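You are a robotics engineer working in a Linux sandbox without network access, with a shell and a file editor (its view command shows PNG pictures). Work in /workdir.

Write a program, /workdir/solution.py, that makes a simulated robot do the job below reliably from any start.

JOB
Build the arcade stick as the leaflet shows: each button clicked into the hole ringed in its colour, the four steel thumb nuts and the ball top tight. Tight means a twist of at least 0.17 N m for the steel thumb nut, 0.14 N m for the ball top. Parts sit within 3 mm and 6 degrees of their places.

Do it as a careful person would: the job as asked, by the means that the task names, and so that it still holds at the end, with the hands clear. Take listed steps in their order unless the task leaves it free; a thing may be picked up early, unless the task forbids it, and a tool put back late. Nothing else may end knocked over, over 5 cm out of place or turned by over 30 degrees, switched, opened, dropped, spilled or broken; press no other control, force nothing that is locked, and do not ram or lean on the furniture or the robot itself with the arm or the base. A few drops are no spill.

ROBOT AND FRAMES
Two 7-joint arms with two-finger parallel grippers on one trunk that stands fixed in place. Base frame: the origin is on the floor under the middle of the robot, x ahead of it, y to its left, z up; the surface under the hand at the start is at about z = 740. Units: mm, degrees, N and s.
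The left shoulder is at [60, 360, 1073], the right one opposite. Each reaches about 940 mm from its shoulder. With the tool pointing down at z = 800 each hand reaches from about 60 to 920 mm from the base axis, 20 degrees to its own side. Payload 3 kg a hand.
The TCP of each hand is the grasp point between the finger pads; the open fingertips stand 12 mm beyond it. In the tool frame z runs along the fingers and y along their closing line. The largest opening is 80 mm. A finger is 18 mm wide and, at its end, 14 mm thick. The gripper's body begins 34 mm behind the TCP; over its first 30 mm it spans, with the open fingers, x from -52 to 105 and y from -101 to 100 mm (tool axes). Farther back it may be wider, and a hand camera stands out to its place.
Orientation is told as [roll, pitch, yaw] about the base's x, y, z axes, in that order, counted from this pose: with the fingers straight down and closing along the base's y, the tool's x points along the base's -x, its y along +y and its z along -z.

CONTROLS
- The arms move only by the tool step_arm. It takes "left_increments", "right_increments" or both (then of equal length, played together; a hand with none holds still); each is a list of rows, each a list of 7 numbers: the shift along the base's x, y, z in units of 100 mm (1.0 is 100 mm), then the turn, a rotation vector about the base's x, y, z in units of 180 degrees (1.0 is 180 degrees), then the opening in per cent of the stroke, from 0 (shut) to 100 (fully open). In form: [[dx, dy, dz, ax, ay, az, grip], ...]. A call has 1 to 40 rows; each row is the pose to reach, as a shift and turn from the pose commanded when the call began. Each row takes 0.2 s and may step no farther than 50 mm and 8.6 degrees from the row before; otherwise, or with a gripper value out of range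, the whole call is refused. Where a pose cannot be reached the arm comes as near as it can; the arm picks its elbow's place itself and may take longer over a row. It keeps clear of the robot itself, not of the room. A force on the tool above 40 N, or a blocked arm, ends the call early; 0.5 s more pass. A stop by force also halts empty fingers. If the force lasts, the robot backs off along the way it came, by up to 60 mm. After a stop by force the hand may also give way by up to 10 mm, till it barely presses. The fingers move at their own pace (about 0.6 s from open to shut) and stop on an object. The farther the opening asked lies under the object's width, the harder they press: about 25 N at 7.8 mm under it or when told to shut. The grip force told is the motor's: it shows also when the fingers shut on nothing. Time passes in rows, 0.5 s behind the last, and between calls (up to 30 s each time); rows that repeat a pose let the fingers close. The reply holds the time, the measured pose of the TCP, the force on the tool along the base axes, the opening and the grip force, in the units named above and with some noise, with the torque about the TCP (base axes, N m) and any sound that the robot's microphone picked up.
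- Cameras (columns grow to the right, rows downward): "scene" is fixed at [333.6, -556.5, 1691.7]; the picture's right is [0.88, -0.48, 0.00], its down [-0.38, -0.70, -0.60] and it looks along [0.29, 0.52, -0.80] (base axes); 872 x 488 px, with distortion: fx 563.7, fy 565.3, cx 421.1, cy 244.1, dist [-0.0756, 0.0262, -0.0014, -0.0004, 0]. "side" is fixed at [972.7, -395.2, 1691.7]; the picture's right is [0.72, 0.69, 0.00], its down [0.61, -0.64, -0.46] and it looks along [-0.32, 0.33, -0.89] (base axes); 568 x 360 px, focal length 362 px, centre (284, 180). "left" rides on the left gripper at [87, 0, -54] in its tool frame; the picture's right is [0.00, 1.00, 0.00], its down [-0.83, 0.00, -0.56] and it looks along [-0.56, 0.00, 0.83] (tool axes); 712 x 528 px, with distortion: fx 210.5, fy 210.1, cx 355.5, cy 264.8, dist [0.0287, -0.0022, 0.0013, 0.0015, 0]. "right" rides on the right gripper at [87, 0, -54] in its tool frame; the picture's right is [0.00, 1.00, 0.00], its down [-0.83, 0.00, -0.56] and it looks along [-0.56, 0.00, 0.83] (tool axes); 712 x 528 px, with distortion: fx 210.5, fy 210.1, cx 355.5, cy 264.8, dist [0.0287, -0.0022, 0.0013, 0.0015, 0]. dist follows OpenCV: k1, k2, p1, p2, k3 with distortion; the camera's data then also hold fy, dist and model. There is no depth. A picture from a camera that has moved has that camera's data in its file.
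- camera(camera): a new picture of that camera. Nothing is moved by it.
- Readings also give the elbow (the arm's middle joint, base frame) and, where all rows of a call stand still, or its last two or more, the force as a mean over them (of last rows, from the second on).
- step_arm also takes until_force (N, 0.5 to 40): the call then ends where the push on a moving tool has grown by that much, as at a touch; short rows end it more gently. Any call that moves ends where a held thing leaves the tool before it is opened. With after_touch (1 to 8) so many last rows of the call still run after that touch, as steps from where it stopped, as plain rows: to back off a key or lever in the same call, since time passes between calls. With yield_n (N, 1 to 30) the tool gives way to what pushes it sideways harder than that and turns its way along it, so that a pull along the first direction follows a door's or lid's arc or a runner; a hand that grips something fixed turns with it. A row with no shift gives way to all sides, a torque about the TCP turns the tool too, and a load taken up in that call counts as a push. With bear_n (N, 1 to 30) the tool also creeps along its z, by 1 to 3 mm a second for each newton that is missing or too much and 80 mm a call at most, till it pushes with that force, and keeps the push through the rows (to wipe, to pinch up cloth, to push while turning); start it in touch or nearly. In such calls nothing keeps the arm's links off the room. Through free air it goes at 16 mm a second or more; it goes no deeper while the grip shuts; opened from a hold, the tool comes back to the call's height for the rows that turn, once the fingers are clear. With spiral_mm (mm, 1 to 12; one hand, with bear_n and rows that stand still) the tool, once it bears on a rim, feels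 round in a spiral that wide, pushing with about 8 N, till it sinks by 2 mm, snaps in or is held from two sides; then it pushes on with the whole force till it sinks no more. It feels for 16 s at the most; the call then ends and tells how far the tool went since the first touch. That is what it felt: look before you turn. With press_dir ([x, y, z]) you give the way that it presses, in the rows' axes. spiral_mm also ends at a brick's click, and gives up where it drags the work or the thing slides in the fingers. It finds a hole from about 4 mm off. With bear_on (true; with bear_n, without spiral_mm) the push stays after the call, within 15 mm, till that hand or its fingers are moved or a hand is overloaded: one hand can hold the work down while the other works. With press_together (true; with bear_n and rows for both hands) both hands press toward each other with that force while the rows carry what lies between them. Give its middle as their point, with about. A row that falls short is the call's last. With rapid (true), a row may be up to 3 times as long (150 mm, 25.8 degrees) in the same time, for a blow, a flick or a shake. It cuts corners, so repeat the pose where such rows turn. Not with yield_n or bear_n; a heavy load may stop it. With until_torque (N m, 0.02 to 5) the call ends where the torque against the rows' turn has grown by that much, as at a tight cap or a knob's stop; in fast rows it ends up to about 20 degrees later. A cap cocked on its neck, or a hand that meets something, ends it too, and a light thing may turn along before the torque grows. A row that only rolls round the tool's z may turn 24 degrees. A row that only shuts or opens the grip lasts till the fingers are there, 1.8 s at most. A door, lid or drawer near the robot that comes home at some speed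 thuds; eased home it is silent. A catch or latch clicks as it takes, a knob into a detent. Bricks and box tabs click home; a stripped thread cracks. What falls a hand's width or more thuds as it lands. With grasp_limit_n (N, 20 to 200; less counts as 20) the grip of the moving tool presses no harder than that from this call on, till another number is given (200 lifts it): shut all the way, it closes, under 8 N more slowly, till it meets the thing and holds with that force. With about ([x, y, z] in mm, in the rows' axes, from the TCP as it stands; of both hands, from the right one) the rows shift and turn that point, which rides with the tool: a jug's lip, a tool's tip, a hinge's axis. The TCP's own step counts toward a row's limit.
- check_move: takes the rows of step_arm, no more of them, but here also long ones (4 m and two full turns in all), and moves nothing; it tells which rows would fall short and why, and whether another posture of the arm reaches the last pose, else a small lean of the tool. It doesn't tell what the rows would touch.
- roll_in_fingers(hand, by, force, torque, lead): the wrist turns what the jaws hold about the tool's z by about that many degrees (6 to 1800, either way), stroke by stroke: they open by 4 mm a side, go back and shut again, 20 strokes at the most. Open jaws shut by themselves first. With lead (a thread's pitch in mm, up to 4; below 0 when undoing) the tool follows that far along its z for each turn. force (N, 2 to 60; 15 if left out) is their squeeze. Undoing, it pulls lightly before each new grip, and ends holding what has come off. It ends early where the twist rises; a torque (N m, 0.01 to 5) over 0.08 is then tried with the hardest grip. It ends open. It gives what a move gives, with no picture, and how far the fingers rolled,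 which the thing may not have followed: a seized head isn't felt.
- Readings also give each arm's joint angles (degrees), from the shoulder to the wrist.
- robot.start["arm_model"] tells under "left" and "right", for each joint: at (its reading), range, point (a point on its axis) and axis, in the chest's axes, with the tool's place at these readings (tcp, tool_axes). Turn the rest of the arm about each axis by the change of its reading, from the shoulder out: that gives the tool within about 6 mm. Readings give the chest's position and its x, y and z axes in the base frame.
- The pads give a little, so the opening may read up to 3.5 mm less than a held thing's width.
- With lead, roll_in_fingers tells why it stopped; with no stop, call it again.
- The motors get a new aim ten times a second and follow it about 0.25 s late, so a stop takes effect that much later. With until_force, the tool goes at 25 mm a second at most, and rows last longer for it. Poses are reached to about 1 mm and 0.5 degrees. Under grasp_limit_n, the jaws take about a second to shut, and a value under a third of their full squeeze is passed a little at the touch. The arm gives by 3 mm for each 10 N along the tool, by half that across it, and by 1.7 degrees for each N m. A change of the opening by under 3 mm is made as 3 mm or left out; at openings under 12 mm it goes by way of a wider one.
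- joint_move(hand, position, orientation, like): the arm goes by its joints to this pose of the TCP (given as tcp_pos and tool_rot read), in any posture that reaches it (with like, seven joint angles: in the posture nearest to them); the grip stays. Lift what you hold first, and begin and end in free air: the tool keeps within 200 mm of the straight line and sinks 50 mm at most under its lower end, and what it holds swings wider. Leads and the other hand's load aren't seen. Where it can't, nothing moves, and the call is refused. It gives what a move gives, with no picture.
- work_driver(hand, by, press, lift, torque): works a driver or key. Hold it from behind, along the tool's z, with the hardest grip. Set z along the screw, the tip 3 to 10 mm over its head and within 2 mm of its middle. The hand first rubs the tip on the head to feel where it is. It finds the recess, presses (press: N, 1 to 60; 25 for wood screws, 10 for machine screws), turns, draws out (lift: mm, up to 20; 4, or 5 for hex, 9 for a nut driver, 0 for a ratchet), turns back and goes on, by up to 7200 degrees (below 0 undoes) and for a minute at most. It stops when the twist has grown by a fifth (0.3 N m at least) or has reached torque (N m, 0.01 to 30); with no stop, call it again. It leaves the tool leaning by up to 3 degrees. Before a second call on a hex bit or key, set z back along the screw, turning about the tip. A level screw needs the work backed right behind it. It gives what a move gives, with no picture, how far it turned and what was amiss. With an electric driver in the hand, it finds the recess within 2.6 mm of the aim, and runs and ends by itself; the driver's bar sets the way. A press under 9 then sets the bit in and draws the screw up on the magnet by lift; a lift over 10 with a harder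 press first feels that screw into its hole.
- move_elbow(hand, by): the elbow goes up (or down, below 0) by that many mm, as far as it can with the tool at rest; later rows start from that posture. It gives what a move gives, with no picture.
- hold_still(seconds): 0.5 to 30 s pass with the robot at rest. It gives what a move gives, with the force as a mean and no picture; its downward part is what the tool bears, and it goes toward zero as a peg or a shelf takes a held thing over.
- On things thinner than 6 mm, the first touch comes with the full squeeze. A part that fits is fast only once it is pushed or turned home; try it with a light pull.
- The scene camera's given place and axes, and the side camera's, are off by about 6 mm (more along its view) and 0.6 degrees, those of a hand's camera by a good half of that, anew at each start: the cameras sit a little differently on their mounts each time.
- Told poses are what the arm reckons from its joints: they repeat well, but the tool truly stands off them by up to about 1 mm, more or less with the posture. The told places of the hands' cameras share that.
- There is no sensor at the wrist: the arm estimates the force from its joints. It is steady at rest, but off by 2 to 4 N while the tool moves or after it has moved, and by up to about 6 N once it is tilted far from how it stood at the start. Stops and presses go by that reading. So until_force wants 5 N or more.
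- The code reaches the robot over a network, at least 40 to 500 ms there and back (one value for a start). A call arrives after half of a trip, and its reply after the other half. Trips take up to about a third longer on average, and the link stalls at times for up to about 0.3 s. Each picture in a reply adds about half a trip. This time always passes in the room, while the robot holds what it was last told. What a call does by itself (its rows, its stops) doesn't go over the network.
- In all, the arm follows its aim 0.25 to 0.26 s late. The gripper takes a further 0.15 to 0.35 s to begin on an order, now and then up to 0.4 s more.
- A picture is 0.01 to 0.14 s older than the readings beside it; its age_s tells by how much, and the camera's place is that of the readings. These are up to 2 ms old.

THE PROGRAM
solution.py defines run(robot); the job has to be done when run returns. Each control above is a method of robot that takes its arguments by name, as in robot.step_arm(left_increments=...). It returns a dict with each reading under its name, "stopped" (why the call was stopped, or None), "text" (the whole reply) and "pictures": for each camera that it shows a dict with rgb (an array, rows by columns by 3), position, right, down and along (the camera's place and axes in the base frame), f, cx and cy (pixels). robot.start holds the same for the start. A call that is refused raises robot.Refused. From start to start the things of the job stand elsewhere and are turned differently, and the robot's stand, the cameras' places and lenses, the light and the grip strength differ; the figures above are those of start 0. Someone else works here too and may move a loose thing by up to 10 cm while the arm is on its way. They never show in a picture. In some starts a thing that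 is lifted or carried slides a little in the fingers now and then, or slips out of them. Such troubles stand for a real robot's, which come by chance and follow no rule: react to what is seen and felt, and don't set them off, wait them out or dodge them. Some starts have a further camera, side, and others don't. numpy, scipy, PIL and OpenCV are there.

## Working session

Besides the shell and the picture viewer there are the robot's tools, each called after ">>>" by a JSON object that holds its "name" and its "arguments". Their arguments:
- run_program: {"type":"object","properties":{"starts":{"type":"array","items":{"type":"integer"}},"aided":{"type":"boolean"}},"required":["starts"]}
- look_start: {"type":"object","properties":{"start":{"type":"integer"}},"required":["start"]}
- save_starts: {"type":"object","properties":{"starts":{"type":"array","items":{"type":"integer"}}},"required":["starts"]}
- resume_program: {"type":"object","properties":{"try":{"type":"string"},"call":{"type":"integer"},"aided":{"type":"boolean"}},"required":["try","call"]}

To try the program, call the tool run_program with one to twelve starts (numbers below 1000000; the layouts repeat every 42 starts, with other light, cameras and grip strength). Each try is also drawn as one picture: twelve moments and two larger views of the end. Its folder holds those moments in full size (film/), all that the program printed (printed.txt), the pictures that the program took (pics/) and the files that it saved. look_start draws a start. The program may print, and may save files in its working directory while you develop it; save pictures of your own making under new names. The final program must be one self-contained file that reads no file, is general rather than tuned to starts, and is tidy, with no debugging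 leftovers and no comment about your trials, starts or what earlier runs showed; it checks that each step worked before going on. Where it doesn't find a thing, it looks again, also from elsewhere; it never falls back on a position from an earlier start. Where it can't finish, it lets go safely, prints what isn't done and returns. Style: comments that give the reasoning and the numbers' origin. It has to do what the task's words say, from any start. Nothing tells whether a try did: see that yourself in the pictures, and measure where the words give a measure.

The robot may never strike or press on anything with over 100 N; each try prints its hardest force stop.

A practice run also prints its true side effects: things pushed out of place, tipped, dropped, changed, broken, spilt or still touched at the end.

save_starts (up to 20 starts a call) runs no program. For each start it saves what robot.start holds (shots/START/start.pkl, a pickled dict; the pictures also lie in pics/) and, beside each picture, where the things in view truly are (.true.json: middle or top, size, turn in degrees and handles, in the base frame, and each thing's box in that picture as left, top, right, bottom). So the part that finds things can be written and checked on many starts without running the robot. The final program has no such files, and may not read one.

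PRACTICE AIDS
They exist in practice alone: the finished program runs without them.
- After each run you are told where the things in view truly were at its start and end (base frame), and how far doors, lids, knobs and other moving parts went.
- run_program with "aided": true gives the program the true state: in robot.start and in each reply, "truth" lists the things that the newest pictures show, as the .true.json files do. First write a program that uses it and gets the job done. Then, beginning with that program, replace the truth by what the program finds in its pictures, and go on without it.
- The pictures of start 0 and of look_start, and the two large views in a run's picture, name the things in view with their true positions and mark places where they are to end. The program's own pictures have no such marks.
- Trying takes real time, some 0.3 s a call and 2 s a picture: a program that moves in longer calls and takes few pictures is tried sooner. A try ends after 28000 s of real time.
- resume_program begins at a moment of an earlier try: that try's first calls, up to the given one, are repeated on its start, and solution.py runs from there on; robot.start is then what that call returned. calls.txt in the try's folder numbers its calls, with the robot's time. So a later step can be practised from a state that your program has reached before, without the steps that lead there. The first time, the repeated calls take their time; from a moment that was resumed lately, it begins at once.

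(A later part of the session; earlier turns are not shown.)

>>> {"name": "run_program", "arguments": {"starts": [143,144,146,147,148,149,150,151,152,153,154,155]}}

```text
start 143: the program ran to its end; ended at 2912 s after 1242 calls; force stops 0; side effects: none; picture: runs/088_start143/film.png
truly, at the start (base frame, mm): lever unit middle [757.0, 228.0, 780.0], turned 107.0 degrees; encoder board middle [740.0, 59.0, 761.0], turned -89.0 degrees; shaft sleeve middle [522.0, -165.0, 757.0], turned -45.0 degrees; dust washer middle [741.0, -52.0, 757.0], turned -89.0 degrees; control panel middle [633.0, 413.0, 768.0], turned 2.0 degrees; steel thumb nut middle [688.0, -195.0, 746.0], turned 96.0 degrees; steel thumb nut middle [674.0, -55.0, 746.0], turned 86.0 degrees; steel thumb nut middle [531.0, -120.0, 746.0], turned 126.0 degrees; steel thumb nut middle [677.0, -243.0, 746.0], turned 172.0 degrees; red arcade button middle [606.0, -196.0, 755.0], turned 173.0 degrees; yellow arcade button middle [467.0, -183.0, 755.0], turned 125.0 degrees; blue arcade button middle [607.0, -100.0, 755.0], turned -95.0 degrees; white arcade button middle [371.0, -197.0, 755.0], turned -132.0 degrees; blue arcade button middle [440.0, 135.0, 755.0], turned 86.0 degrees; white arcade button middle [555.0, -275.0, 755.0], turned 67.0 degrees; red arcade button middle [450.0, -54.0, 755.0], turned 27.0 degrees
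truly, at the end (base frame, mm): lever unit middle [591.0, 174.0, 786.0], turned 89.0 degrees; encoder board middle [589.0, 53.0, 760.0], turned -91.0 degrees; shaft sleeve middle [522.0, -165.0, 757.0], turned -45.0 degrees; dust washer middle [741.0, -52.0, 757.0], turned -89.0 degrees; control panel middle [593.0, 98.0, 788.0], turned -91.0 degrees; steel thumb nut middle [526.0, -13.0, 796.0], turned -114.0 degrees; steel thumb nut middle [662.0, 209.0, 796.0], turned -30.0 degrees; steel thumb nut middle [528.0, 210.0, 796.0], turned -99.0 degrees; steel thumb nut middle [660.0, -15.0, 796.0], turned -59.0 degrees; red arcade button middle [601.0, 116.0, 784.0], turned 172.0 degrees; yellow arcade button middle [613.0, 77.0, 784.0], turned 169.0 degrees; blue arcade button middle [563.0, 116.0, 784.0], turned -175.0 degrees; white arcade button middle [575.0, 78.0, 784.0], turned -59.0 degrees; blue arcade button middle [612.0, 39.0, 784.0], turned 11.0 degrees; white arcade button middle [606.0, 1.0, 784.0], turned 112.0 degrees; red arcade button middle [574.0, 40.0, 784.0], turned 42.0 degrees
thumb nut: the fingers read 0.0 mm on the thumb nut
black button: the black button has slipped out of the fingers
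black button: the fingers read 0.0 mm on the black button
black button: the fingers read 0.0 mm on the black button
black button: the fingers read 0.0 mm on the black button
black button: the black button does not go in
black button: the black button does not go in
Stopped: the black button could not be set in.
Not done, still to be set in: 2 x black button, 1 x ball top, 1 x sleeve, 1 x washer.
calls 1243 real 1818 cpu 437

start 144: the program ran to its end; ended at 510 s after 175 calls; force stops 0; side effects: none; picture: runs/088_start144/film.png
truly, at the start (base frame, mm): lever unit middle [794.0, 236.0, 780.0], turned -92.0 degrees; encoder board middle [801.0, -45.0, 750.0], turned 145.0 degrees; shaft sleeve middle [707.0, 268.0, 757.0], turned -84.0 degrees; dust washer middle [811.0, -1.0, 760.0], turned -84.0 degrees; control panel middle [673.0, 382.0, 768.0], turned 3.0 degrees; steel thumb nut middle [661.0, -102.0, 746.0], turned 178.0 degrees; steel thumb nut middle [700.0, -82.0, 746.0], turned -85.0 degrees; steel thumb nut middle [474.0, -178.0, 746.0], turned 73.0 degrees; steel thumb nut middle [822.0, -282.0, 746.0], turned 49.0 degrees; red arcade button middle [822.0, -149.0, 755.0], turned 23.0 degrees; yellow arcade button middle [578.0, -100.0, 755.0], turned -177.0 degrees; blue arcade button middle [592.0, -227.0, 755.0], turned 166.0 degrees; white arcade button middle [474.0, 60.0, 755.0], turned -10.0 degrees; blue arcade button middle [439.0, -59.0, 755.0], turned -40.0 degrees; white arcade button middle [884.0, -205.0, 755.0], turned 38.0 degrees; red arcade button middle [649.0, -295.0, 755.0], turned -45.0 degrees
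truly, at the end (base frame, mm): lever unit middle [794.0, 236.0, 780.0], turned -92.0 degrees; encoder board middle [748.0, 93.0, 745.0], turned -84.0 degrees; shaft sleeve middle [707.0, 268.0, 757.0], turned -84.0 degrees; dust washer middle [811.0, -2.0, 760.0], turned -84.0 degrees; control panel middle [673.0, 382.0, 768.0], turned 3.0 degrees; steel thumb nut middle [661.0, -102.0, 746.0], turned 178.0 degrees; steel thumb nut middle [700.0, -82.0, 746.0], turned -85.0 degrees; steel thumb nut middle [474.0, -178.0, 746.0], turned 73.0 degrees; steel thumb nut middle [822.0, -282.0, 746.0], turned 49.0 degrees; red arcade button middle [822.0, -149.0, 755.0], turned 23.0 degrees; yellow arcade button middle [578.0, -100.0, 755.0], turned -177.0 degrees; blue arcade button middle [592.0, -227.0, 755.0], turned 166.0 degrees; white arcade button middle [474.0, 60.0, 755.0], turned -10.0 degrees; blue arcade button middle [439.0, -59.0, 755.0], turned -40.0 degrees; white arcade button middle [884.0, -205.0, 755.0], turned 38.0 degrees; red arcade button middle [649.0, -295.0, 755.0], turned -45.0 degrees
board: the board has slipped out of the fingers
board: the fingers read 0.0 mm on the board
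board: there is no way to grasp the board
board: there is no way to grasp the board
board: there is no way to grasp the board
board: there is no way to grasp the board
Stopped: the board could not be set in.
Not done, still to be set in: 1 x panel, 1 x board, 1 x lever, 2 x red button, 2 x yellow button, 2 x blue button, 2 x white button, 2 x black button, 1 x ball top, 4 x thumb nut, 1 x sleeve, 1 x washer.
calls 176 real 506 cpu 197

start 146: the program ran to its end; ended at 2244 s after 973 calls; force stops 1, the hardest at 40 N; side effects: none; picture: runs/088_start146/film.png
truly, at the start (base frame, mm): lever unit middle [811.0, 28.0, 780.0], turned -67.0 degrees; encoder board middle [786.0, -244.0, 750.0], turned 174.0 degrees; shaft sleeve middle [722.0, -496.0, 757.0], turned 49.0 degrees; dust washer middle [798.0, -207.0, 760.0], turned -89.0 degrees; control panel middle [587.0, 163.0, 768.0], turned -8.0 degrees; steel thumb nut middle [751.0, -346.0, 746.0], turned -164.0 degrees; steel thumb nut middle [653.0, -417.0, 746.0], turned 25.0 degrees; steel thumb nut middle [803.0, -411.0, 746.0], turned 9.0 degrees; steel thumb nut middle [579.0, -324.0, 746.0], turned 79.0 degrees; red arcade button middle [903.0, -473.0, 755.0], turned 105.0 degrees; yellow arcade button middle [804.0, -519.0, 755.0], turned -8.0 degrees; blue arcade button middle [513.0, -296.0, 755.0], turned -159.0 degrees; white arcade button middle [684.0, -289.0, 755.0], turned -77.0 degrees; blue arcade button middle [582.0, -392.0, 755.0], turned -5.0 degrees; white arcade button middle [816.0, -342.0, 755.0], turned -70.0 degrees; red arcade button middle [516.0, -210.0, 755.0], turned -48.0 degrees
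truly, at the end (base frame, mm): lever unit middle [643.0, -25.0, 786.0], turned -91.0 degrees; encoder board middle [638.0, -145.0, 760.0], turned -92.0 degrees; shaft sleeve middle [643.0, -25.0, 801.0], turned 98.0 degrees; dust washer middle [643.0, -25.0, 791.0], turned -63.0 degrees; control panel middle [644.0, -101.0, 788.0], turned -92.0 degrees; steel thumb nut middle [714.0, 9.0, 796.0], turned -115.0 degrees; steel thumb nut middle [580.0, 13.0, 796.0], turned 53.0 degrees; steel thumb nut middle [708.0, -214.0, 796.0], turned 162.0 degrees; steel thumb nut middle [574.0, -211.0, 796.0], turned 158.0 degrees; red arcade button middle [624.0, -158.0, 784.0], turned -153.0 degrees; yellow arcade button middle [617.0, -196.0, 784.0], turned 6.0 degrees; blue arcade button middle [662.0, -159.0, 784.0], turned -131.0 degrees; white arcade button middle [626.0, -120.0, 784.0], turned -4.0 degrees; blue arcade button middle [615.0, -82.0, 784.0], turned -37.0 degrees; white arcade button middle [655.0, -197.0, 784.0], turned 18.0 degrees; red arcade button middle [653.0, -83.0, 784.0], turned -155.0 degrees
thumb nut: the thumb nut has come off its thread
thumb nut: the thumb nut has slipped out of the fingers
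red button: the red button has slipped out of the fingers
The arcade stick is built.
calls 974 real 1386 cpu 198

start 147: the program ran to its end; ended at 1326 s after 663 calls; force stops 0; side effects: none; picture: runs/088_start147/film.png
truly, at the start (base frame, mm): lever unit middle [726.0, 163.0, 780.0], turned -81.0 degrees; encoder board middle [762.0, 36.0, 761.0], turned -95.0 degrees; shaft sleeve middle [731.0, -234.0, 757.0], turned 122.0 degrees; dust washer middle [752.0, -75.0, 757.0], turned -95.0 degrees; control panel middle [553.0, 311.0, 768.0], turned -8.0 degrees; steel thumb nut middle [734.0, -423.0, 746.0], turned 30.0 degrees; steel thumb nut middle [480.0, 98.0, 746.0], turned 168.0 degrees; steel thumb nut middle [656.0, -256.0, 746.0], turned -76.0 degrees; steel thumb nut middle [708.0, -299.0, 746.0], turned -32.0 degrees; red arcade button middle [578.0, -431.0, 755.0], turned -111.0 degrees; yellow arcade button middle [642.0, -341.0, 755.0], turned 70.0 degrees; blue arcade button middle [458.0, -212.0, 755.0], turned -154.0 degrees; white arcade button middle [710.0, -182.0, 755.0], turned 149.0 degrees; blue arcade button middle [613.0, -195.0, 755.0], turned -53.0 degrees; white arcade button middle [788.0, -388.0, 755.0], turned 100.0 degrees; red arcade button middle [409.0, -119.0, 755.0], turned -164.0 degrees
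truly, at the end (base frame, mm): lever unit middle [590.0, 75.0, 786.0], turned -90.0 degrees; encoder board middle [589.0, -46.0, 760.0], turned -90.0 degrees; shaft sleeve middle [590.0, 75.0, 801.0], turned 147.0 degrees; dust washer middle [591.0, 74.0, 791.0], turned -150.0 degrees; control panel middle [594.0, -1.0, 788.0], turned -90.0 degrees; steel thumb nut middle [527.0, -113.0, 796.0], turned 179.0 degrees; steel thumb nut middle [661.0, -113.0, 796.0], turned 172.0 degrees; steel thumb nut middle [661.0, 111.0, 796.0], turned 48.0 degrees; steel thumb nut middle [527.0, 111.0, 796.0], turned 145.0 degrees; red arcade button middle [602.0, 17.0, 784.0], turned -81.0 degrees; yellow arcade button middle [614.0, -21.0, 784.0], turned 130.0 degrees; blue arcade button middle [564.0, 17.0, 784.0], turned 160.0 degrees; white arcade button middle [608.0, -97.0, 784.0], turned 164.0 degrees; blue arcade button middle [614.0, -59.0, 784.0], turned -53.0 degrees; white arcade button middle [576.0, -21.0, 784.0], turned -155.0 degrees; red arcade button middle [576.0, -59.0, 784.0], turned -179.0 degrees
The arcade stick is built.
calls 664 real 880 cpu 48

start 148: the program ran to its end; ended at 1530 s after 770 calls; force stops 0; side effects: none; picture: runs/088_start148/film.png
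truly, at the start (base frame, mm): lever unit middle [724.0, 138.0, 780.0], turned 13.0 degrees; encoder board middle [750.0, -37.0, 761.0], turned -88.0 degrees; shaft sleeve middle [630.0, 176.0, 757.0], turned -129.0 degrees; dust washer middle [755.0, -148.0, 757.0], turned -88.0 degrees; control panel middle [661.0, 288.0, 768.0], turned 0.0 degrees; steel thumb nut middle [364.0, -219.0, 746.0], turned 142.0 degrees; steel thumb nut middle [517.0, -234.0, 746.0], turned -70.0 degrees; steel thumb nut middle [881.0, -343.0, 746.0], turned 44.0 degrees; steel thumb nut middle [507.0, -311.0, 746.0], turned -55.0 degrees; red arcade button middle [390.0, -133.0, 755.0], turned 105.0 degrees; yellow arcade button middle [468.0, -99.0, 755.0], turned -16.0 degrees; blue arcade button middle [806.0, -321.0, 755.0], turned -173.0 degrees; white arcade button middle [708.0, -419.0, 755.0], turned -104.0 degrees; blue arcade button middle [593.0, -218.0, 755.0], turned 48.0 degrees; white arcade button middle [455.0, 42.0, 755.0], turned -143.0 degrees; red arcade button middle [519.0, -382.0, 755.0], turned 173.0 degrees
truly, at the end (base frame, mm): lever unit middle [590.0, 75.0, 786.0], turned 0.0 degrees; encoder board middle [588.0, -46.0, 760.0], turned -91.0 degrees; shaft sleeve middle [590.0, 75.0, 801.0], turned -92.0 degrees; dust washer middle [590.0, 74.0, 791.0], turned -28.0 degrees; control panel middle [593.0, -1.0, 788.0], turned -91.0 degrees; steel thumb nut middle [527.0, 112.0, 796.0], turned -69.0 degrees; steel thumb nut middle [661.0, 110.0, 796.0], turned 129.0 degrees; steel thumb nut middle [658.0, -114.0, 796.0], turned -177.0 degrees; steel thumb nut middle [524.0, -112.0, 796.0], turned 93.0 degrees; red arcade button middle [574.0,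 -59.0, 784.0], turned 75.0 degrees; yellow arcade button middle [613.0, -21.0, 784.0], turned -107.0 degrees; blue arcade button middle [612.0, -59.0, 784.0], turned -128.0 degrees; white arcade button middle [575.0, -21.0, 784.0], turned 0.0 degrees; blue arcade button middle [563.0, 18.0, 784.0], turned -17.0 degrees; white arcade button middle [606.0, -97.0, 784.0], turned -54.0 degrees; red arcade button middle [601.0, 17.0, 784.0], turned -173.0 degrees
The arcade stick is built.
calls 771 real 1023 cpu 50

start 149: the program ran to its end; ended at 1949 s after 813 calls; force stops 0; side effects: none; picture: runs/088_start149/film.png
truly, at the start (base frame, mm): lever unit middle [735.0, 173.0, 780.0], turned -87.0 degrees; encoder board middle [740.0, 47.0, 761.0], turned -92.0 degrees; shaft sleeve middle [729.0, 240.0, 757.0], turned 139.0 degrees; dust washer middle [736.0, -64.0, 757.0], turned -92.0 degrees; control panel middle [542.0, 294.0, 768.0], turned -4.0 degrees; steel thumb nut middle [574.0, -304.0, 746.0], turned 152.0 degrees; steel thumb nut middle [753.0, -146.0, 746.0], turned 177.0 degrees; steel thumb nut middle [407.0, 28.0, 746.0], turned -40.0 degrees; steel thumb nut middle [641.0, -137.0, 746.0], turned 155.0 degrees; red arcade button middle [478.0, -114.0, 755.0], turned 168.0 degrees; yellow arcade button middle [622.0, -190.0, 755.0], turned 0.0 degrees; blue arcade button middle [545.0, -181.0, 755.0], turned -166.0 degrees; white arcade button middle [693.0, -357.0, 755.0], turned 32.0 degrees; blue arcade button middle [510.0, -314.0, 755.0], turned 161.0 degrees; white arcade button middle [755.0, -200.0, 755.0], turned 6.0 degrees; red arcade button middle [471.0, -243.0, 755.0], turned 82.0 degrees
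truly, at the end (base frame, mm): lever unit middle [592.0, 127.0, 786.0], turned -90.0 degrees; encoder board middle [590.0, 6.0, 760.0], turned -91.0 degrees; shaft sleeve middle [591.0, 127.0, 801.0], turned 71.0 degrees; dust washer middle [591.0, 128.0, 791.0], turned -29.0 degrees; control panel middle [595.0, 51.0, 788.0], turned -91.0 degrees; steel thumb nut middle [527.0, -60.0, 796.0], turned -63.0 degrees; steel thumb nut middle [661.0, -62.0, 796.0], turned -140.0 degrees; steel thumb nut middle [529.0, 164.0, 796.0], turned 38.0 degrees; steel thumb nut middle [663.0, 162.0, 796.0], turned -72.0 degrees; red arcade button middle [577.0, -7.0, 784.0], turned 169.0 degrees; yellow arcade button middle [615.0, 31.0, 784.0], turned 102.0 degrees; blue arcade button middle [566.0, 70.0, 784.0], turned 148.0 degrees; white arcade button middle [577.0, 31.0, 784.0], turned 137.0 degrees; blue arcade button middle [615.0, -7.0, 784.0], turned -154.0 degrees; white arcade button middle [609.0, -45.0, 784.0], turned 67.0 degrees; red arcade button middle [604.0, 69.0, 784.0], turned 80.0 degrees
yellow button: the yellow button has slipped out of the fingers
red button: the red button has slipped out of the fingers
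The arcade stick is built.
calls 814 real 1146 cpu 67

start 150: the program ran to its end; ended at 1983 s after 840 calls; force stops 0; side effects: none; picture: runs/088_start150/film.png
truly, at the start (base frame, mm): lever unit middle [751.0, 203.0, 780.0], turned -105.0 degrees; encoder board middle [733.0, 61.0, 759.0], turned 3.0 degrees; shaft sleeve middle [812.0, -287.0, 757.0], turned -105.0 degrees; dust washer middle [739.0, -62.0, 757.0], turned -87.0 degrees; control panel middle [635.0, 353.0, 768.0], turned -7.0 degrees; steel thumb nut middle [744.0, -333.0, 746.0], turned 84.0 degrees; steel thumb nut middle [780.0, -128.0, 746.0], turned 62.0 degrees; steel thumb nut middle [424.0, -78.0, 746.0], turned 158.0 degrees; steel thumb nut middle [655.0, -191.0, 746.0], turned -92.0 degrees; red arcade button middle [560.0, -151.0, 755.0], turned 93.0 degrees; yellow arcade button middle [498.0, -335.0, 755.0], turned 110.0 degrees; blue arcade button middle [587.0, -377.0, 755.0], turned 154.0 degrees; white arcade button middle [319.0, -166.0, 755.0], turned -119.0 degrees; blue arcade button middle [419.0, -197.0, 755.0], turned 40.0 degrees; white arcade button middle [714.0, -169.0, 755.0], turned 135.0 degrees; red arcade button middle [610.0, -157.0, 755.0], turned -90.0 degrees
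truly, at the end (base frame, mm): lever unit middle [593.0, 127.0, 786.0], turned -91.0 degrees; encoder board middle [590.0, 6.0, 760.0], turned -91.0 degrees; shaft sleeve middle [593.0, 126.0, 801.0], turned -64.0 degrees; dust washer middle [593.0, 126.0, 791.0], turned -137.0 degrees; control panel middle [595.0, 51.0, 788.0], turned -91.0 degrees; steel thumb nut middle [664.0, 162.0, 796.0], turned 11.0 degrees; steel thumb nut middle [660.0, -62.0, 796.0], turned -100.0 degrees; steel thumb nut middle [530.0, 164.0, 796.0], turned -123.0 degrees; steel thumb nut middle [526.0, -60.0, 796.0], turned -40.0 degrees; red arcade button middle [576.0, -7.0, 784.0], turned 61.0 degrees; yellow arcade button middle [615.0, 30.0, 784.0], turned 168.0 degrees; blue arcade button middle [566.0, 69.0, 784.0], turned 116.0 degrees; white arcade button middle [577.0, 31.0, 784.0], turned -45.0 degrees; blue arcade button middle [614.0, -8.0, 784.0], turned 69.0 degrees; white arcade button middle [607.0, -45.0, 784.0], turned 163.0 degrees; red arcade button middle [604.0, 69.0, 784.0], turned -47.0 degrees
thumb nut: the thumb nut has slipped out of the fingers
thumb nut: the thumb nut has slipped out of the fingers
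The arcade stick is built.
calls 841 real 1198 cpu 87

start 151: the program ran to its end; ended at 1459 s after 675 calls; force stops 1, the hardest at 40 N; side effects: none; picture: runs/088_start151/film.png
truly, at the start (base frame, mm): lever unit middle [733.0, 105.0, 780.0], turned -83.0 degrees; encoder board middle [736.0, -7.0, 761.0], turned -89.0 degrees; shaft sleeve middle [792.0, 104.0, 757.0], turned -38.0 degrees; dust washer middle [738.0, -118.0, 757.0], turned -89.0 degrees; control panel middle [563.0, 267.0, 768.0], turned -13.0 degrees; steel thumb nut middle [740.0, -390.0, 746.0], turned -31.0 degrees; steel thumb nut middle [445.0, -33.0, 746.0], turned -67.0 degrees; steel thumb nut middle [620.0, -441.0, 746.0], turned 132.0 degrees; steel thumb nut middle [546.0, -434.0, 746.0], turned -25.0 degrees; red arcade button middle [563.0, -323.0, 755.0], turned -79.0 degrees; yellow arcade button middle [741.0, -200.0, 755.0], turned -74.0 degrees; blue arcade button middle [733.0, -295.0, 755.0], turned 179.0 degrees; white arcade button middle [910.0, -321.0, 755.0], turned -30.0 degrees; blue arcade button middle [536.0, -241.0, 755.0], turned -78.0 degrees; white arcade button middle [670.0, -308.0, 755.0], turned -48.0 degrees; red arcade button middle [514.0, -186.0, 755.0], turned 87.0 degrees
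truly, at the end (base frame, mm): lever unit middle [587.0, 77.0, 786.0], turned -89.0 degrees; encoder board middle [585.0, -44.0, 760.0], turned -91.0 degrees; shaft sleeve middle [587.0, 77.0, 801.0], turned -73.0 degrees; dust washer middle [587.0, 77.0, 791.0], turned -135.0 degrees; control panel middle [590.0, 0.0, 788.0], turned -90.0 degrees; steel thumb nut middle [523.0, -111.0, 796.0], turned 125.0 degrees; steel thumb nut middle [525.0, 113.0, 796.0], turned -33.0 degrees; steel thumb nut middle [659.0, 112.0, 796.0], turned -54.0 degrees; steel thumb nut middle [657.0, -112.0, 796.0], turned 139.0 degrees; red arcade button middle [598.0, 18.0, 784.0], turned -65.0 degrees; yellow arcade button middle [565.0, -96.0, 784.0], turned -44.0 degrees; blue arcade button middle [560.0, 18.0, 784.0], turned 148.0 degrees; white arcade button middle [603.0, -96.0, 784.0], turned 73.0 degrees; blue arcade button middle [610.0, -58.0, 784.0], turned -64.0 degrees; white arcade button middle [572.0, -20.0, 784.0], turned 56.0 degrees; red arcade button middle [572.0, -58.0, 784.0], turned 87.0 degrees
The arcade stick is built.
calls 676 real 960 cpu 49

start 152: the program ran to its end; ended at 1496 s after 720 calls; force stops 0; side effects: none; picture: runs/088_start152/film.png
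truly, at the start (base frame, mm): lever unit middle [740.0, 105.0, 780.0], turned -82.0 degrees; encoder board middle [753.0, -11.0, 761.0], turned -86.0 degrees; shaft sleeve middle [765.0, 193.0, 757.0], turned -89.0 degrees; dust washer middle [761.0, -122.0, 757.0], turned -86.0 degrees; control panel middle [588.0, 276.0, 768.0], turned -9.0 degrees; steel thumb nut middle [736.0, -259.0, 746.0], turned -136.0 degrees; steel thumb nut middle [604.0, -167.0, 746.0], turned 32.0 degrees; steel thumb nut middle [862.0, -294.0, 746.0], turned -175.0 degrees; steel thumb nut middle [782.0, -316.0, 746.0], turned -177.0 degrees; red arcade button middle [632.0, -244.0, 755.0], turned -41.0 degrees; yellow arcade button middle [579.0, -398.0, 755.0], turned -94.0 degrees; blue arcade button middle [447.0, -370.0, 755.0], turned 15.0 degrees; white arcade button middle [527.0, -177.0, 755.0], turned 146.0 degrees; blue arcade button middle [567.0, -247.0, 755.0], turned -91.0 degrees; white arcade button middle [429.0, -55.0, 755.0], turned -59.0 degrees; red arcade button middle [632.0, -336.0, 755.0], turned -67.0 degrees
truly, at the end (base frame, mm): lever unit middle [591.0, 73.0, 786.0], turned -90.0 degrees; encoder board middle [589.0, -48.0, 760.0], turned -91.0 degrees; shaft sleeve middle [591.0, 72.0, 801.0], turned -145.0 degrees; dust washer middle [591.0, 73.0, 791.0], turned 29.0 degrees; control panel middle [594.0, -3.0, 788.0], turned -90.0 degrees; steel thumb nut middle [528.0, 109.0, 796.0], turned 33.0 degrees; steel thumb nut middle [527.0, -115.0, 796.0], turned 136.0 degrees; steel thumb nut middle [661.0, -115.0, 796.0], turned 18.0 degrees; steel thumb nut middle [662.0, 109.0, 796.0], turned -20.0 degrees; red arcade button middle [576.0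, -61.0, 784.0], turned -57.0 degrees; yellow arcade button middle [614.0, -23.0, 784.0], turned -34.0 degrees; blue arcade button middle [564.0, 15.0, 784.0], turned -15.0 degrees; white arcade button middle [608.0, -99.0, 784.0], turned 177.0 degrees; blue arcade button middle [614.0, -61.0, 784.0], turned -46.0 degrees; white arcade button middle [576.0, -23.0, 784.0], turned 61.0 degrees; red arcade button middle [602.0, 15.0, 784.0], turned -52.0 degrees
The arcade stick is built.
calls 721 real 982 cpu 52

start 153: the program ran to its end; ended at 2203 s after 925 calls; force stops 0; side effects: none; picture: runs/088_start153/film.png
truly, at the start (base frame, mm): lever unit middle [751.0, 107.0, 780.0], turned 136.0 degrees; encoder board middle [757.0, -194.0, 746.0], turned -68.0 degrees; shaft sleeve middle [756.0, -383.0, 757.0], turned 79.0 degrees; dust washer middle [734.0, -121.0, 757.0], turned -88.0 degrees; control panel middle [566.0, 305.0, 768.0], turned 14.0 degrees; steel thumb nut middle [581.0, -409.0, 746.0], turned -3.0 degrees; steel thumb nut middle [661.0, -241.0, 746.0], turned 62.0 degrees; steel thumb nut middle [883.0, -325.0, 746.0], turned -17.0 degrees; steel thumb nut middle [752.0, -304.0, 746.0], turned -125.0 degrees; red arcade button middle [518.0, -409.0, 755.0], turned 127.0 degrees; yellow arcade button middle [446.0, 31.0, 755.0], turned -168.0 degrees; blue arcade button middle [637.0, -416.0, 755.0], turned 49.0 degrees; white arcade button middle [411.0, -117.0, 755.0], turned 19.0 degrees; blue arcade button middle [442.0, -50.0, 755.0], turned 12.0 degrees; white arcade button middle [678.0, -303.0, 755.0], turned -154.0 degrees; red arcade button middle [628.0, -177.0, 755.0], turned -141.0 degrees
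truly, at the end (base frame, mm): lever unit middle [594.0, 78.0, 786.0], turned 90.0 degrees; encoder board middle [591.0, -43.0, 760.0], turned -90.0 degrees; shaft sleeve middle [594.0, 78.0, 801.0], turned 105.0 degrees; dust washer middle [595.0, 78.0, 791.0], turned 43.0 degrees; control panel middle [597.0, 2.0, 788.0], turned -90.0 degrees; steel thumb nut middle [665.0, 113.0, 796.0], turned 172.0 degrees; steel thumb nut middle [529.0, -110.0, 796.0], turned -10.0 degrees; steel thumb nut middle [663.0, -111.0, 796.0], turned 82.0 degrees; steel thumb nut middle [531.0, 114.0, 796.0], turned 60.0 degrees; red arcade button middle [606.0, 20.0, 784.0], turned 140.0 degrees; yellow arcade button middle [573.0, -94.0, 784.0], turned 71.0 degrees; blue arcade button middle [568.0, 20.0, 784.0], turned 19.0 degrees; white arcade button middle [611.0, -94.0, 784.0], turned 64.0 degrees; blue arcade button middle [617.0, -56.0, 784.0], turned 87.0 degrees; white arcade button middle [579.0, -18.0, 784.0], turned -50.0 degrees; red arcade button middle [579.0, -56.0, 784.0], turned 160.0 degrees
thumb nut: the fingers read 0.0 mm on the thumb nut
The arcade stick is built.
calls 926 real 1276 cpu 69

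start 154: the program ran to its end; ended at 783 s after 351 calls; force stops 0; side effects: none; picture: runs/088_start154/film.png
truly, at the start (base frame, mm): lever unit middle [757.0, 216.0, 780.0], turned -96.0 degrees; encoder board middle [742.0, 134.0, 761.0], turned -2.0 degrees; shaft sleeve middle [882.0, -191.0, 757.0], turned 64.0 degrees; dust washer middle [754.0, 2.0, 757.0], turned -82.0 degrees; control panel middle [624.0, 411.0, 768.0], turned -4.0 degrees; steel thumb nut middle [656.0, -73.0, 746.0], turned 153.0 degrees; steel thumb nut middle [877.0, -240.0, 746.0], turned 19.0 degrees; steel thumb nut middle [594.0, -194.0, 746.0], turned -74.0 degrees; steel thumb nut middle [610.0, -89.0, 746.0], turned 14.0 degrees; red arcade button middle [475.0, -223.0, 755.0], turned 67.0 degrees; yellow arcade button middle [390.0, -43.0, 755.0], turned 20.0 degrees; blue arcade button middle [722.0, -253.0, 755.0], turned -77.0 degrees; white arcade button middle [655.0, -297.0, 755.0], turned 159.0 degrees; blue arcade button middle [409.0, 78.0, 755.0], turned 54.0 degrees; white arcade button middle [730.0, -107.0, 755.0], turned -57.0 degrees; red arcade button middle [660.0, -221.0, 755.0], turned 156.0 degrees
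truly, at the end (base frame, mm): lever unit middle [589.0, 177.0, 786.0], turned -90.0 degrees; encoder board middle [588.0, 56.0, 760.0], turned -90.0 degrees; shaft sleeve middle [882.0, -191.0, 757.0], turned 64.0 degrees; dust washer middle [754.0, 2.0, 757.0], turned -82.0 degrees; control panel middle [594.0, 100.0, 788.0], turned -90.0 degrees; steel thumb nut middle [660.0, 213.0, 796.0], turned -58.0 degrees; steel thumb nut middle [376.0, 194.0, 746.0], turned -173.0 degrees; steel thumb nut middle [526.0, 213.0, 796.0], turned 107.0 degrees; steel thumb nut middle [527.0, -11.0, 796.0], turned 124.0 degrees; red arcade button middle [475.0, -223.0, 755.0], turned 67.0 degrees; yellow arcade button middle [390.0, -43.0, 755.0], turned 20.0 degrees; blue arcade button middle [722.0, -253.0, 755.0], turned -77.0 degrees; white arcade button middle [655.0, -297.0, 755.0], turned 159.0 degrees; blue arcade button middle [409.0, 78.0, 755.0], turned 54.0 degrees; white arcade button middle [730.0, -107.0, 755.0], turned -57.0 degrees; red arcade button middle [660.0, -221.0, 755.0], turned 156.0 degrees
thumb nut: the right arm was stopped on its way: out of reach
thumb nut: the right arm was stopped on its way: out of reach
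thumb nut: the right arm was stopped on its way: out of reach
thumb nut: the right arm was stopped on its way: out of reach
thumb nut: the right arm was stopped on its way: out of reach
thumb nut: the right arm was stopped on its way: out of reach
Stopped: the thumb nut could not be set in.
While withdrawing: the right arm was stopped on its way: out of reach
Not done, still to be set in: 2 x red button, 2 x yellow button, 2 x blue button, 2 x white button, 2 x black button, 1 x ball top, 1 x thumb nut, 1 x sleeve, 1 x washer.
calls 352 real 560 cpu 72

start 155: the program ran to its end; ended at 2398 s after 969 calls; force stops 0; side effects: none; picture: runs/088_start155/film.png
truly, at the start (base frame, mm): lever unit middle [798.0, 161.0, 780.0], turned -68.0 degrees; encoder board middle [796.0, -115.0, 757.0], turned -159.0 degrees; shaft sleeve middle [785.0, -250.0, 757.0], turned 65.0 degrees; dust washer middle [800.0, -66.0, 757.0], turned -91.0 degrees; control panel middle [631.0, 311.0, 768.0], turned 0.0 degrees; steel thumb nut middle [773.0, -135.0, 746.0], turned -91.0 degrees; steel thumb nut middle [785.0, -208.0, 746.0], turned -133.0 degrees; steel thumb nut middle [803.0, -375.0, 746.0], turned 125.0 degrees; steel thumb nut middle [691.0, -120.0, 746.0], turned 179.0 degrees; red arcade button middle [563.0, -188.0, 755.0], turned 125.0 degrees; yellow arcade button middle [459.0, -27.0, 755.0], turned 115.0 degrees; blue arcade button middle [503.0, -123.0, 755.0], turned -3.0 degrees; white arcade button middle [440.0, 53.0, 755.0], turned 126.0 degrees; blue arcade button middle [592.0, -265.0, 755.0], turned 70.0 degrees; white arcade button middle [671.0, -237.0, 755.0], turned 14.0 degrees; red arcade button middle [672.0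, -315.0, 755.0], turned -102.0 degrees
truly, at the end (base frame, mm): lever unit middle [642.0, 126.0, 786.0], turned -89.0 degrees; encoder board middle [639.0, 5.0, 760.0], turned -91.0 degrees; shaft sleeve middle [642.0, 126.0, 801.0], turned 85.0 degrees; dust washer middle [642.0, 125.0, 791.0], turned -50.0 degrees; control panel middle [644.0, 49.0, 788.0], turned -91.0 degrees; steel thumb nut middle [709.0, -64.0, 796.0], turned 12.0 degrees; steel thumb nut middle [575.0, -61.0, 796.0], turned -5.0 degrees; steel thumb nut middle [579.0, 163.0, 796.0], turned -85.0 degrees; steel thumb nut middle [713.0, 160.0, 796.0], turned -171.0 degrees; red arcade button middle [652.0, 67.0, 784.0], turned 124.0 degrees; yellow arcade button middle [618.0, -46.0, 784.0], turned 114.0 degrees; blue arcade button middle [614.0, 68.0, 784.0], turned -64.0 degrees; white arcade button middle [626.0, 30.0, 784.0], turned -176.0 degrees; blue arcade button middle [663.0, -9.0, 784.0], turned 99.0 degrees; white arcade button middle [656.0, -47.0, 784.0], turned 58.0 degrees; red arcade button middle [625.0, -8.0, 784.0], turned -103.0 degrees
board: the fingers read 0.0 mm on the board
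thumb nut: the thumb nut has slipped out of the fingers
thumb nut: the thumb nut has slipped out of the fingers
thumb nut: the thumb nut has slipped out of the fingers
The arcade stick is built.
calls 970 real 1382 cpu 196
```

```bash
cd /workdir; ls; ls dev | head -100; wc -l dev/src/*; ls -d */088* runs/088* 2>/dev/null
```

```text
dev
pics
runs
shots
solution.py
start0
tl.py
__pycache__
base0.py
base1.py
build.py
debug.py
e1.py
e2.py
e3.py
e4.py
e5.py
e6.py
ed.py
ev.py
fix0L.npy
fix0R.npy
fl.py
grip.txt
hdr.py
inj.py
jh.py
lg.py
lib.py
m1.py
m2.py
m3.py
m4.py
m5.py
m6.py
mkj.py
mkset.py
old.py
replay.py
rp.py
sets
src
src_081
src_082
src_083
src_088
st.py
states
t.py
t10.py
t11.py
t12.py
t13.py
t14.py
t15.py
t16.py
t17.py
t18.py
t19.py
t2.py
t20.py
t21.py
t22.py
t23.py
t24.py
t25.py
t26.py
t27.py
t28.py
t29.py
t3.py
t30.py
t31.py
t32.py
t33.py
t34.py
t35.py
t36.py
t37.py
t38.py
t39.py
t4.py
t40.py
t41.py
t42.py
t43.py
t44.py
t45.py
t46.py
t47.py
t48.py
t49.py
t5.py
t50.py
t51.py
t52.py
t6.py
t60.py
t61.py
t62.py
t63.py
t64.py
t65.py
t66.py
t67.py
t68.py
t69.py
   233 dev/src/a_geometry.py
   167 dev/src/b_models.py
   193 dev/src/c_vision.py
   423 dev/src/d_find.py
   227 dev/src/e_arm.py
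   225 dev/src/f_plan.py
   416 dev/src/g_bench.py
   306 dev/src/h_job.py
  2190 total
runs/088_start143
runs/088_start143
runs/088_start144
runs/088_start144
runs/088_start146
runs/088_start146
runs/088_start147
runs/088_start147
runs/088_start148
runs/088_start148
runs/088_start149
runs/088_start149
runs/088_start150
runs/088_start150
runs/088_start151
runs/088_start151
runs/088_start152
runs/088_start152
runs/088_start153
runs/088_start153
runs/088_start154
runs/088_start154
runs/088_start155
runs/088_start155
```

```bash
cd /workdir/dev; cat src/e_arm.py
```

```text
# ---------------------------------------------------------------- the arms

class Trouble(Exception):
    """Something did not work out; the text says what was seen or felt."""


class Impasse(Trouble):
    """Another try would not help."""


DOWN = np.diag([-1.0, 1.0, -1.0, 1.0])      # the tool's axes when it points down with yaw 0
REACH = 714.0       # from the shoulder to the wrist, 2 mm short of a stretched arm
LOST = "the held thing left the tool"
YAW_PLAY = 152.0    # the last joint turns 164 degrees either way from its middle


def tool_pose(aim):
    """An aim is x, y, z, the lean about the base's x and y, and a yaw that counts whole turns."""
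    return shift(*aim[:3]) @ turn(aim[3], aim[4], 0) @ turn(0, 0, aim[5]) @ DOWN


def raised(pose, height):
    return shift(0, 0, height) @ pose


def at_height(pose, z):
    return raised(pose, z - pose[2, 3])


def is_steep(tool):
    return tilt_of(tool @ DOWN) > 25


def straightened(tool):
    return upright(*tool[:3, 3], yaw_of(tool @ DOWN)) @ DOWN


class Arm:
    def __init__(self, robot, name):
        self.robot, self.name, self.reply = robot, name, robot.start
        self.side = 1 if name == "left" else -1
        self.shoulder = np.array(robot.start["chest position"]) + [60, 360 * self.side, 0]
        self.aim, self.opening = self.aim_for(self.told()), float(self.read("grip_width"))
        self.mount = self.told_mount = inverse(self.told()) @ camera_pose(robot.start["pictures"][name])
        self.table_tint = None
        self.held = None        # the part in the fingers, with its pose in the tool's frame
        self.held_width = 0.0
        self.heard = ""         # the sounds since this was last cleared

    def read(self, key):
        return np.array(self.reply[f"{self.name}_{key}"], float)

    def told(self):
        pose = shift(*self.read("tcp_pos"))
        pose[:3, :3] = Rotation.from_euler("xyz", self.read("tool_rot"), degrees=True).as_matrix()
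        return pose @ DOWN

    @property
    def pose(self):
        return tool_pose(self.aim)

    def to_shoulder(self, pose):
        """From the wrist, across the tool and back along it. The wrist lies 207 behind the TCP and 88 off its axis."""
        x, y, z = (self.shoulder - pose[:3, 3]) @ pose[:3, :3]
        return math.hypot(x, y) - 88, -z - 207

    def stretch(self, pose):
        return math.hypot(*self.to_shoulder(pose))

    def bend(self, pose):
        """The sixth joint's reading with the elbow up, from the triangle of upper arm (326) and forearm (393)."""
        (across, back), far = self.to_shoulder(pose), min(max(self.stretch(pose), 70), REACH)
        return 78 - math.degrees(math.acos((393 ** 2 + far ** 2 - 326 ** 2) / (2 * 393 * far)) + math.atan2(back, across))

    def twist(self, pose):
        """About how far the last joint is from the middle of its range. The forearm is taken to
        come from the shoulder's side, and to slope down the more the elbow is bent."""
        x, y, _ = (self.shoulder + UP * 2 * max(0, REACH - self.stretch(pose)) - pose[:3, 3]) @ pose[:3, :3]
        return wrap(math.degrees(math.atan2(y, x)) + 45 * self.side)

    def aim_for(self, pose):
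        level, (x, y, _) = pose @ DOWN, pose[:3, 3] - self.shoulder
        lean = unit(np.array([-level[1, 2], level[0, 2]])) * tilt_of(level)
        wound = math.degrees(math.atan2(y, x)) - 45 * self.side + self.twist(pose)
        return np.array([*pose[:3, 3], *lean, wound + wrap(yaw_of(level) - wound)])

    def overreach(self, pose):
        """Below 0 where the arm should get there, and stays clear of where the other one is parked.
        A tool that leans outward straightens the wrist, which then runs into its ends."""
        return max(self.stretch(pose) - REACH, abs(self.twist(pose)) - YAW_PLAY - 8, -250 - pose[1, 3] * self.side,
                   min(tilt_of(pose @ DOWN) - 3, 10 - self.bend(pose)))

    def can_follow(self, poses):
        """Asks the robot, which knows its joints' ends, whether a whole way is in reach."""
        aims = self.rows_to(poses, 40)
        steps = self.steps([(aim, self.opening) for aim in aims[::-1][::1 + len(aims) // 40][::-1]])
        for before, row in itertools.pairwise(steps[self.name + "_increments"]):
            # The check takes the turns as they stand, so past a half turn they have to go on growing.
            short = np.array(row[3:6])
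            row[3:6] = min(short, short - 2 * unit(short), key=lambda way: np.linalg.norm(way - before[3:6])).tolist()
        try:
            return "every row is in reach" in self.robot.check_move(**steps)["text"]
        except self.robot.Refused:      # more turning than it will check
            return False

    def drawn_in(self, pose, reach):
        """The pose, moved back along x until the arm stretches no farther than this."""
        while self.stretch(pose) > reach and pose[0, 3] > 300:
            pose = shift(-4, 0, 0) @ pose
        return pose

    def steps(self, rows):
        back = inverse(self.pose)
        steps = [[*(aim[:3] - self.aim[:3]) / 100, *rotvec_of(tool_pose(aim) @ back) / 180, opening / 0.8]
                 for aim, opening in rows]
        return {self.name + "_increments": np.array(steps).tolist()}

    def order(self, control, **arguments):
        try:
            self.reply = getattr(self.robot, control)(**arguments)
        except self.robot.Refused as refusal:
            raise Trouble(f"the robot refused: {refusal}") from refusal
        self.heard += f" {self.reply.get('heard', '')}"

    def play(self, rows, **guards):
        """Plays (aim, opening) rows. Gives why they were cut short, or None."""
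        for first in range(0, len(rows), 40):
            batch = rows[first:first + 40]
            self.order("step_arm", **self.steps(batch), **guards)
            self.aim, self.opening = batch[-1]
            why = self.reply["stopped"] or ("out of reach" if "out of reach" in self.reply["text"] else "")
            if why:
                self.aim = self.aim_for(self.told())
            if self.held and (LOST in why or self.read("grip_width") < self.held_width / 2):
                name, self.held = self.held.kind.name, None
                raise Trouble(f"the {name} has slipped out of the fingers")
            if why:
                return why
        return None

    def rows_to(self, poses, pace, start=None):
        """Rows of at most pace mm and 8.4 degrees."""
        rows, start = [], self.aim if start is None else start
        for end in map(self.aim_for, poses):
            way = end - start
            count = math.ceil(max(np.linalg.norm(way[:3]) / pace, (np.linalg.norm(way[3:5]) + abs(way[5])) / 8.4))
            rows += [start + way * (k + 1) / count for k in range(count)]
            start = end
        return rows or [start]

    def glide(self, poses, pace, opening=None, rest=0, **guards):
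        """Goes by these poses, and stands still for rest rows. Gives why it was cut short, or None."""
        aims = self.rows_to(poses, pace)
        return self.play([(aim, self.opening if opening is None else opening) for aim in aims + aims[-1:] * rest], **guards)

    def move(self, *poses, opening=None, pace=40.0, rest=0):
        """Goes through free air, where nothing should stop it."""
        why = self.glide(poses, pace, opening, rest)
        if why and LOST in why and len(poses) == 1:     # told late, of a part that was let go on purpose
            self.move(*poses, opening=opening, pace=pace, rest=rest)
        elif why:
            raise Trouble(f"the {self.name} arm was stopped on its way: {why}")

    def lift_elbow(self):
        """Near the shoulder the elbow swings aside and stays there, till a joint runs out of range.
        While the upper arm leans back, a small swing is enough to wind it up."""
        _, lean, swing = self.read("joint angles")[:3]
        if (45 if lean > 0 else 15) < abs(swing) < 110:
            self.order("move_elbow", hand=self.name, by=200)

    def is_wound_up(self):
        """Passing its upright, the upper arm may go half round between the first and the third joint."""
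        return max(np.abs(self.read("joint angles")[[0, 2]])) > 100

    def unwind(self):
        """Takes the posture nearest to the first one; the hand swings wide, so it needs free air."""
        self.order("joint_move", hand=self.name, position=self.read("tcp_pos").tolist(),
                   orientation=self.read("tool_rot").tolist(), like=list(self.robot.start[f"{self.name}_joint angles"]))
        self.aim = self.aim_for(self.told())

    def settle(self, pose):
        """Goes to a pose and makes up for the last tenths of a millimetre, which friction leaves,
        and for the arm's give at an earlier stop, by which the robot's aim differs from this one."""
        self.move(pose, pace=10, rest=1)
        error = (self.told() - pose)[:3, 3]
        error[2] *= abs(error[2]) > 1
        if np.linalg.norm(error) > 0.25:
            self.aim[:3] += error
            self.move(pose, rest=1)

    def touch(self, pose, force=6.0, pace=1.0):
        """Goes toward a pose till it meets something. Gives how much of the way is left.

        The joints' friction alone sometimes stops it, so a stop counts only when it comes again.
        """
        before = math.inf
        while True:
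            why = self.glide([pose], pace, until_force=force)
            left = float((pose[:3, 3] - self.told()[:3, 3]) @ pose[:3, 2])
            if not why or left < 1 or left > before - 0.7:
                return left
            before = left

    def rise(self, z):
        """Goes straight up by feel. Gives False where something holds it back."""
        top = self.drawn_in(at_height(self.pose, z), REACH)
        return z <= self.aim[2] or "force" not in (self.glide([top], 5, until_force=15) or "")

    def grip(self, opening, **limit):
        """Moves the fingers alone, and gives the opening that they come to."""
        self.play([(self.aim, opening)] * 4, **limit)
        return float(self.read("grip_width"))

    def feels_twist(self, twist, squeeze):
        """Has the robot turn what is between the fingers. Gives whether that took this twist."""
        self.order("roll_in_fingers", hand=self.name, by=60, torque=twist, lead=PITCH, force=squeeze)
        self.aim, self.opening = self.aim_for(self.told()), float(self.read("grip_width"))
        return "the twist at the wrist rose" in (self.reply["stopped"] or "")

    def look(self):
        picture = self.robot.camera(camera=self.name)["pictures"][self.name]
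        tool = camera_pose(picture) @ inverse(self.told_mount)
        view = View(picture, tool, self.mount, float(self.read("grip_width")), self.table_tint)
        self.table_tint = view.table_tint
        return view
```

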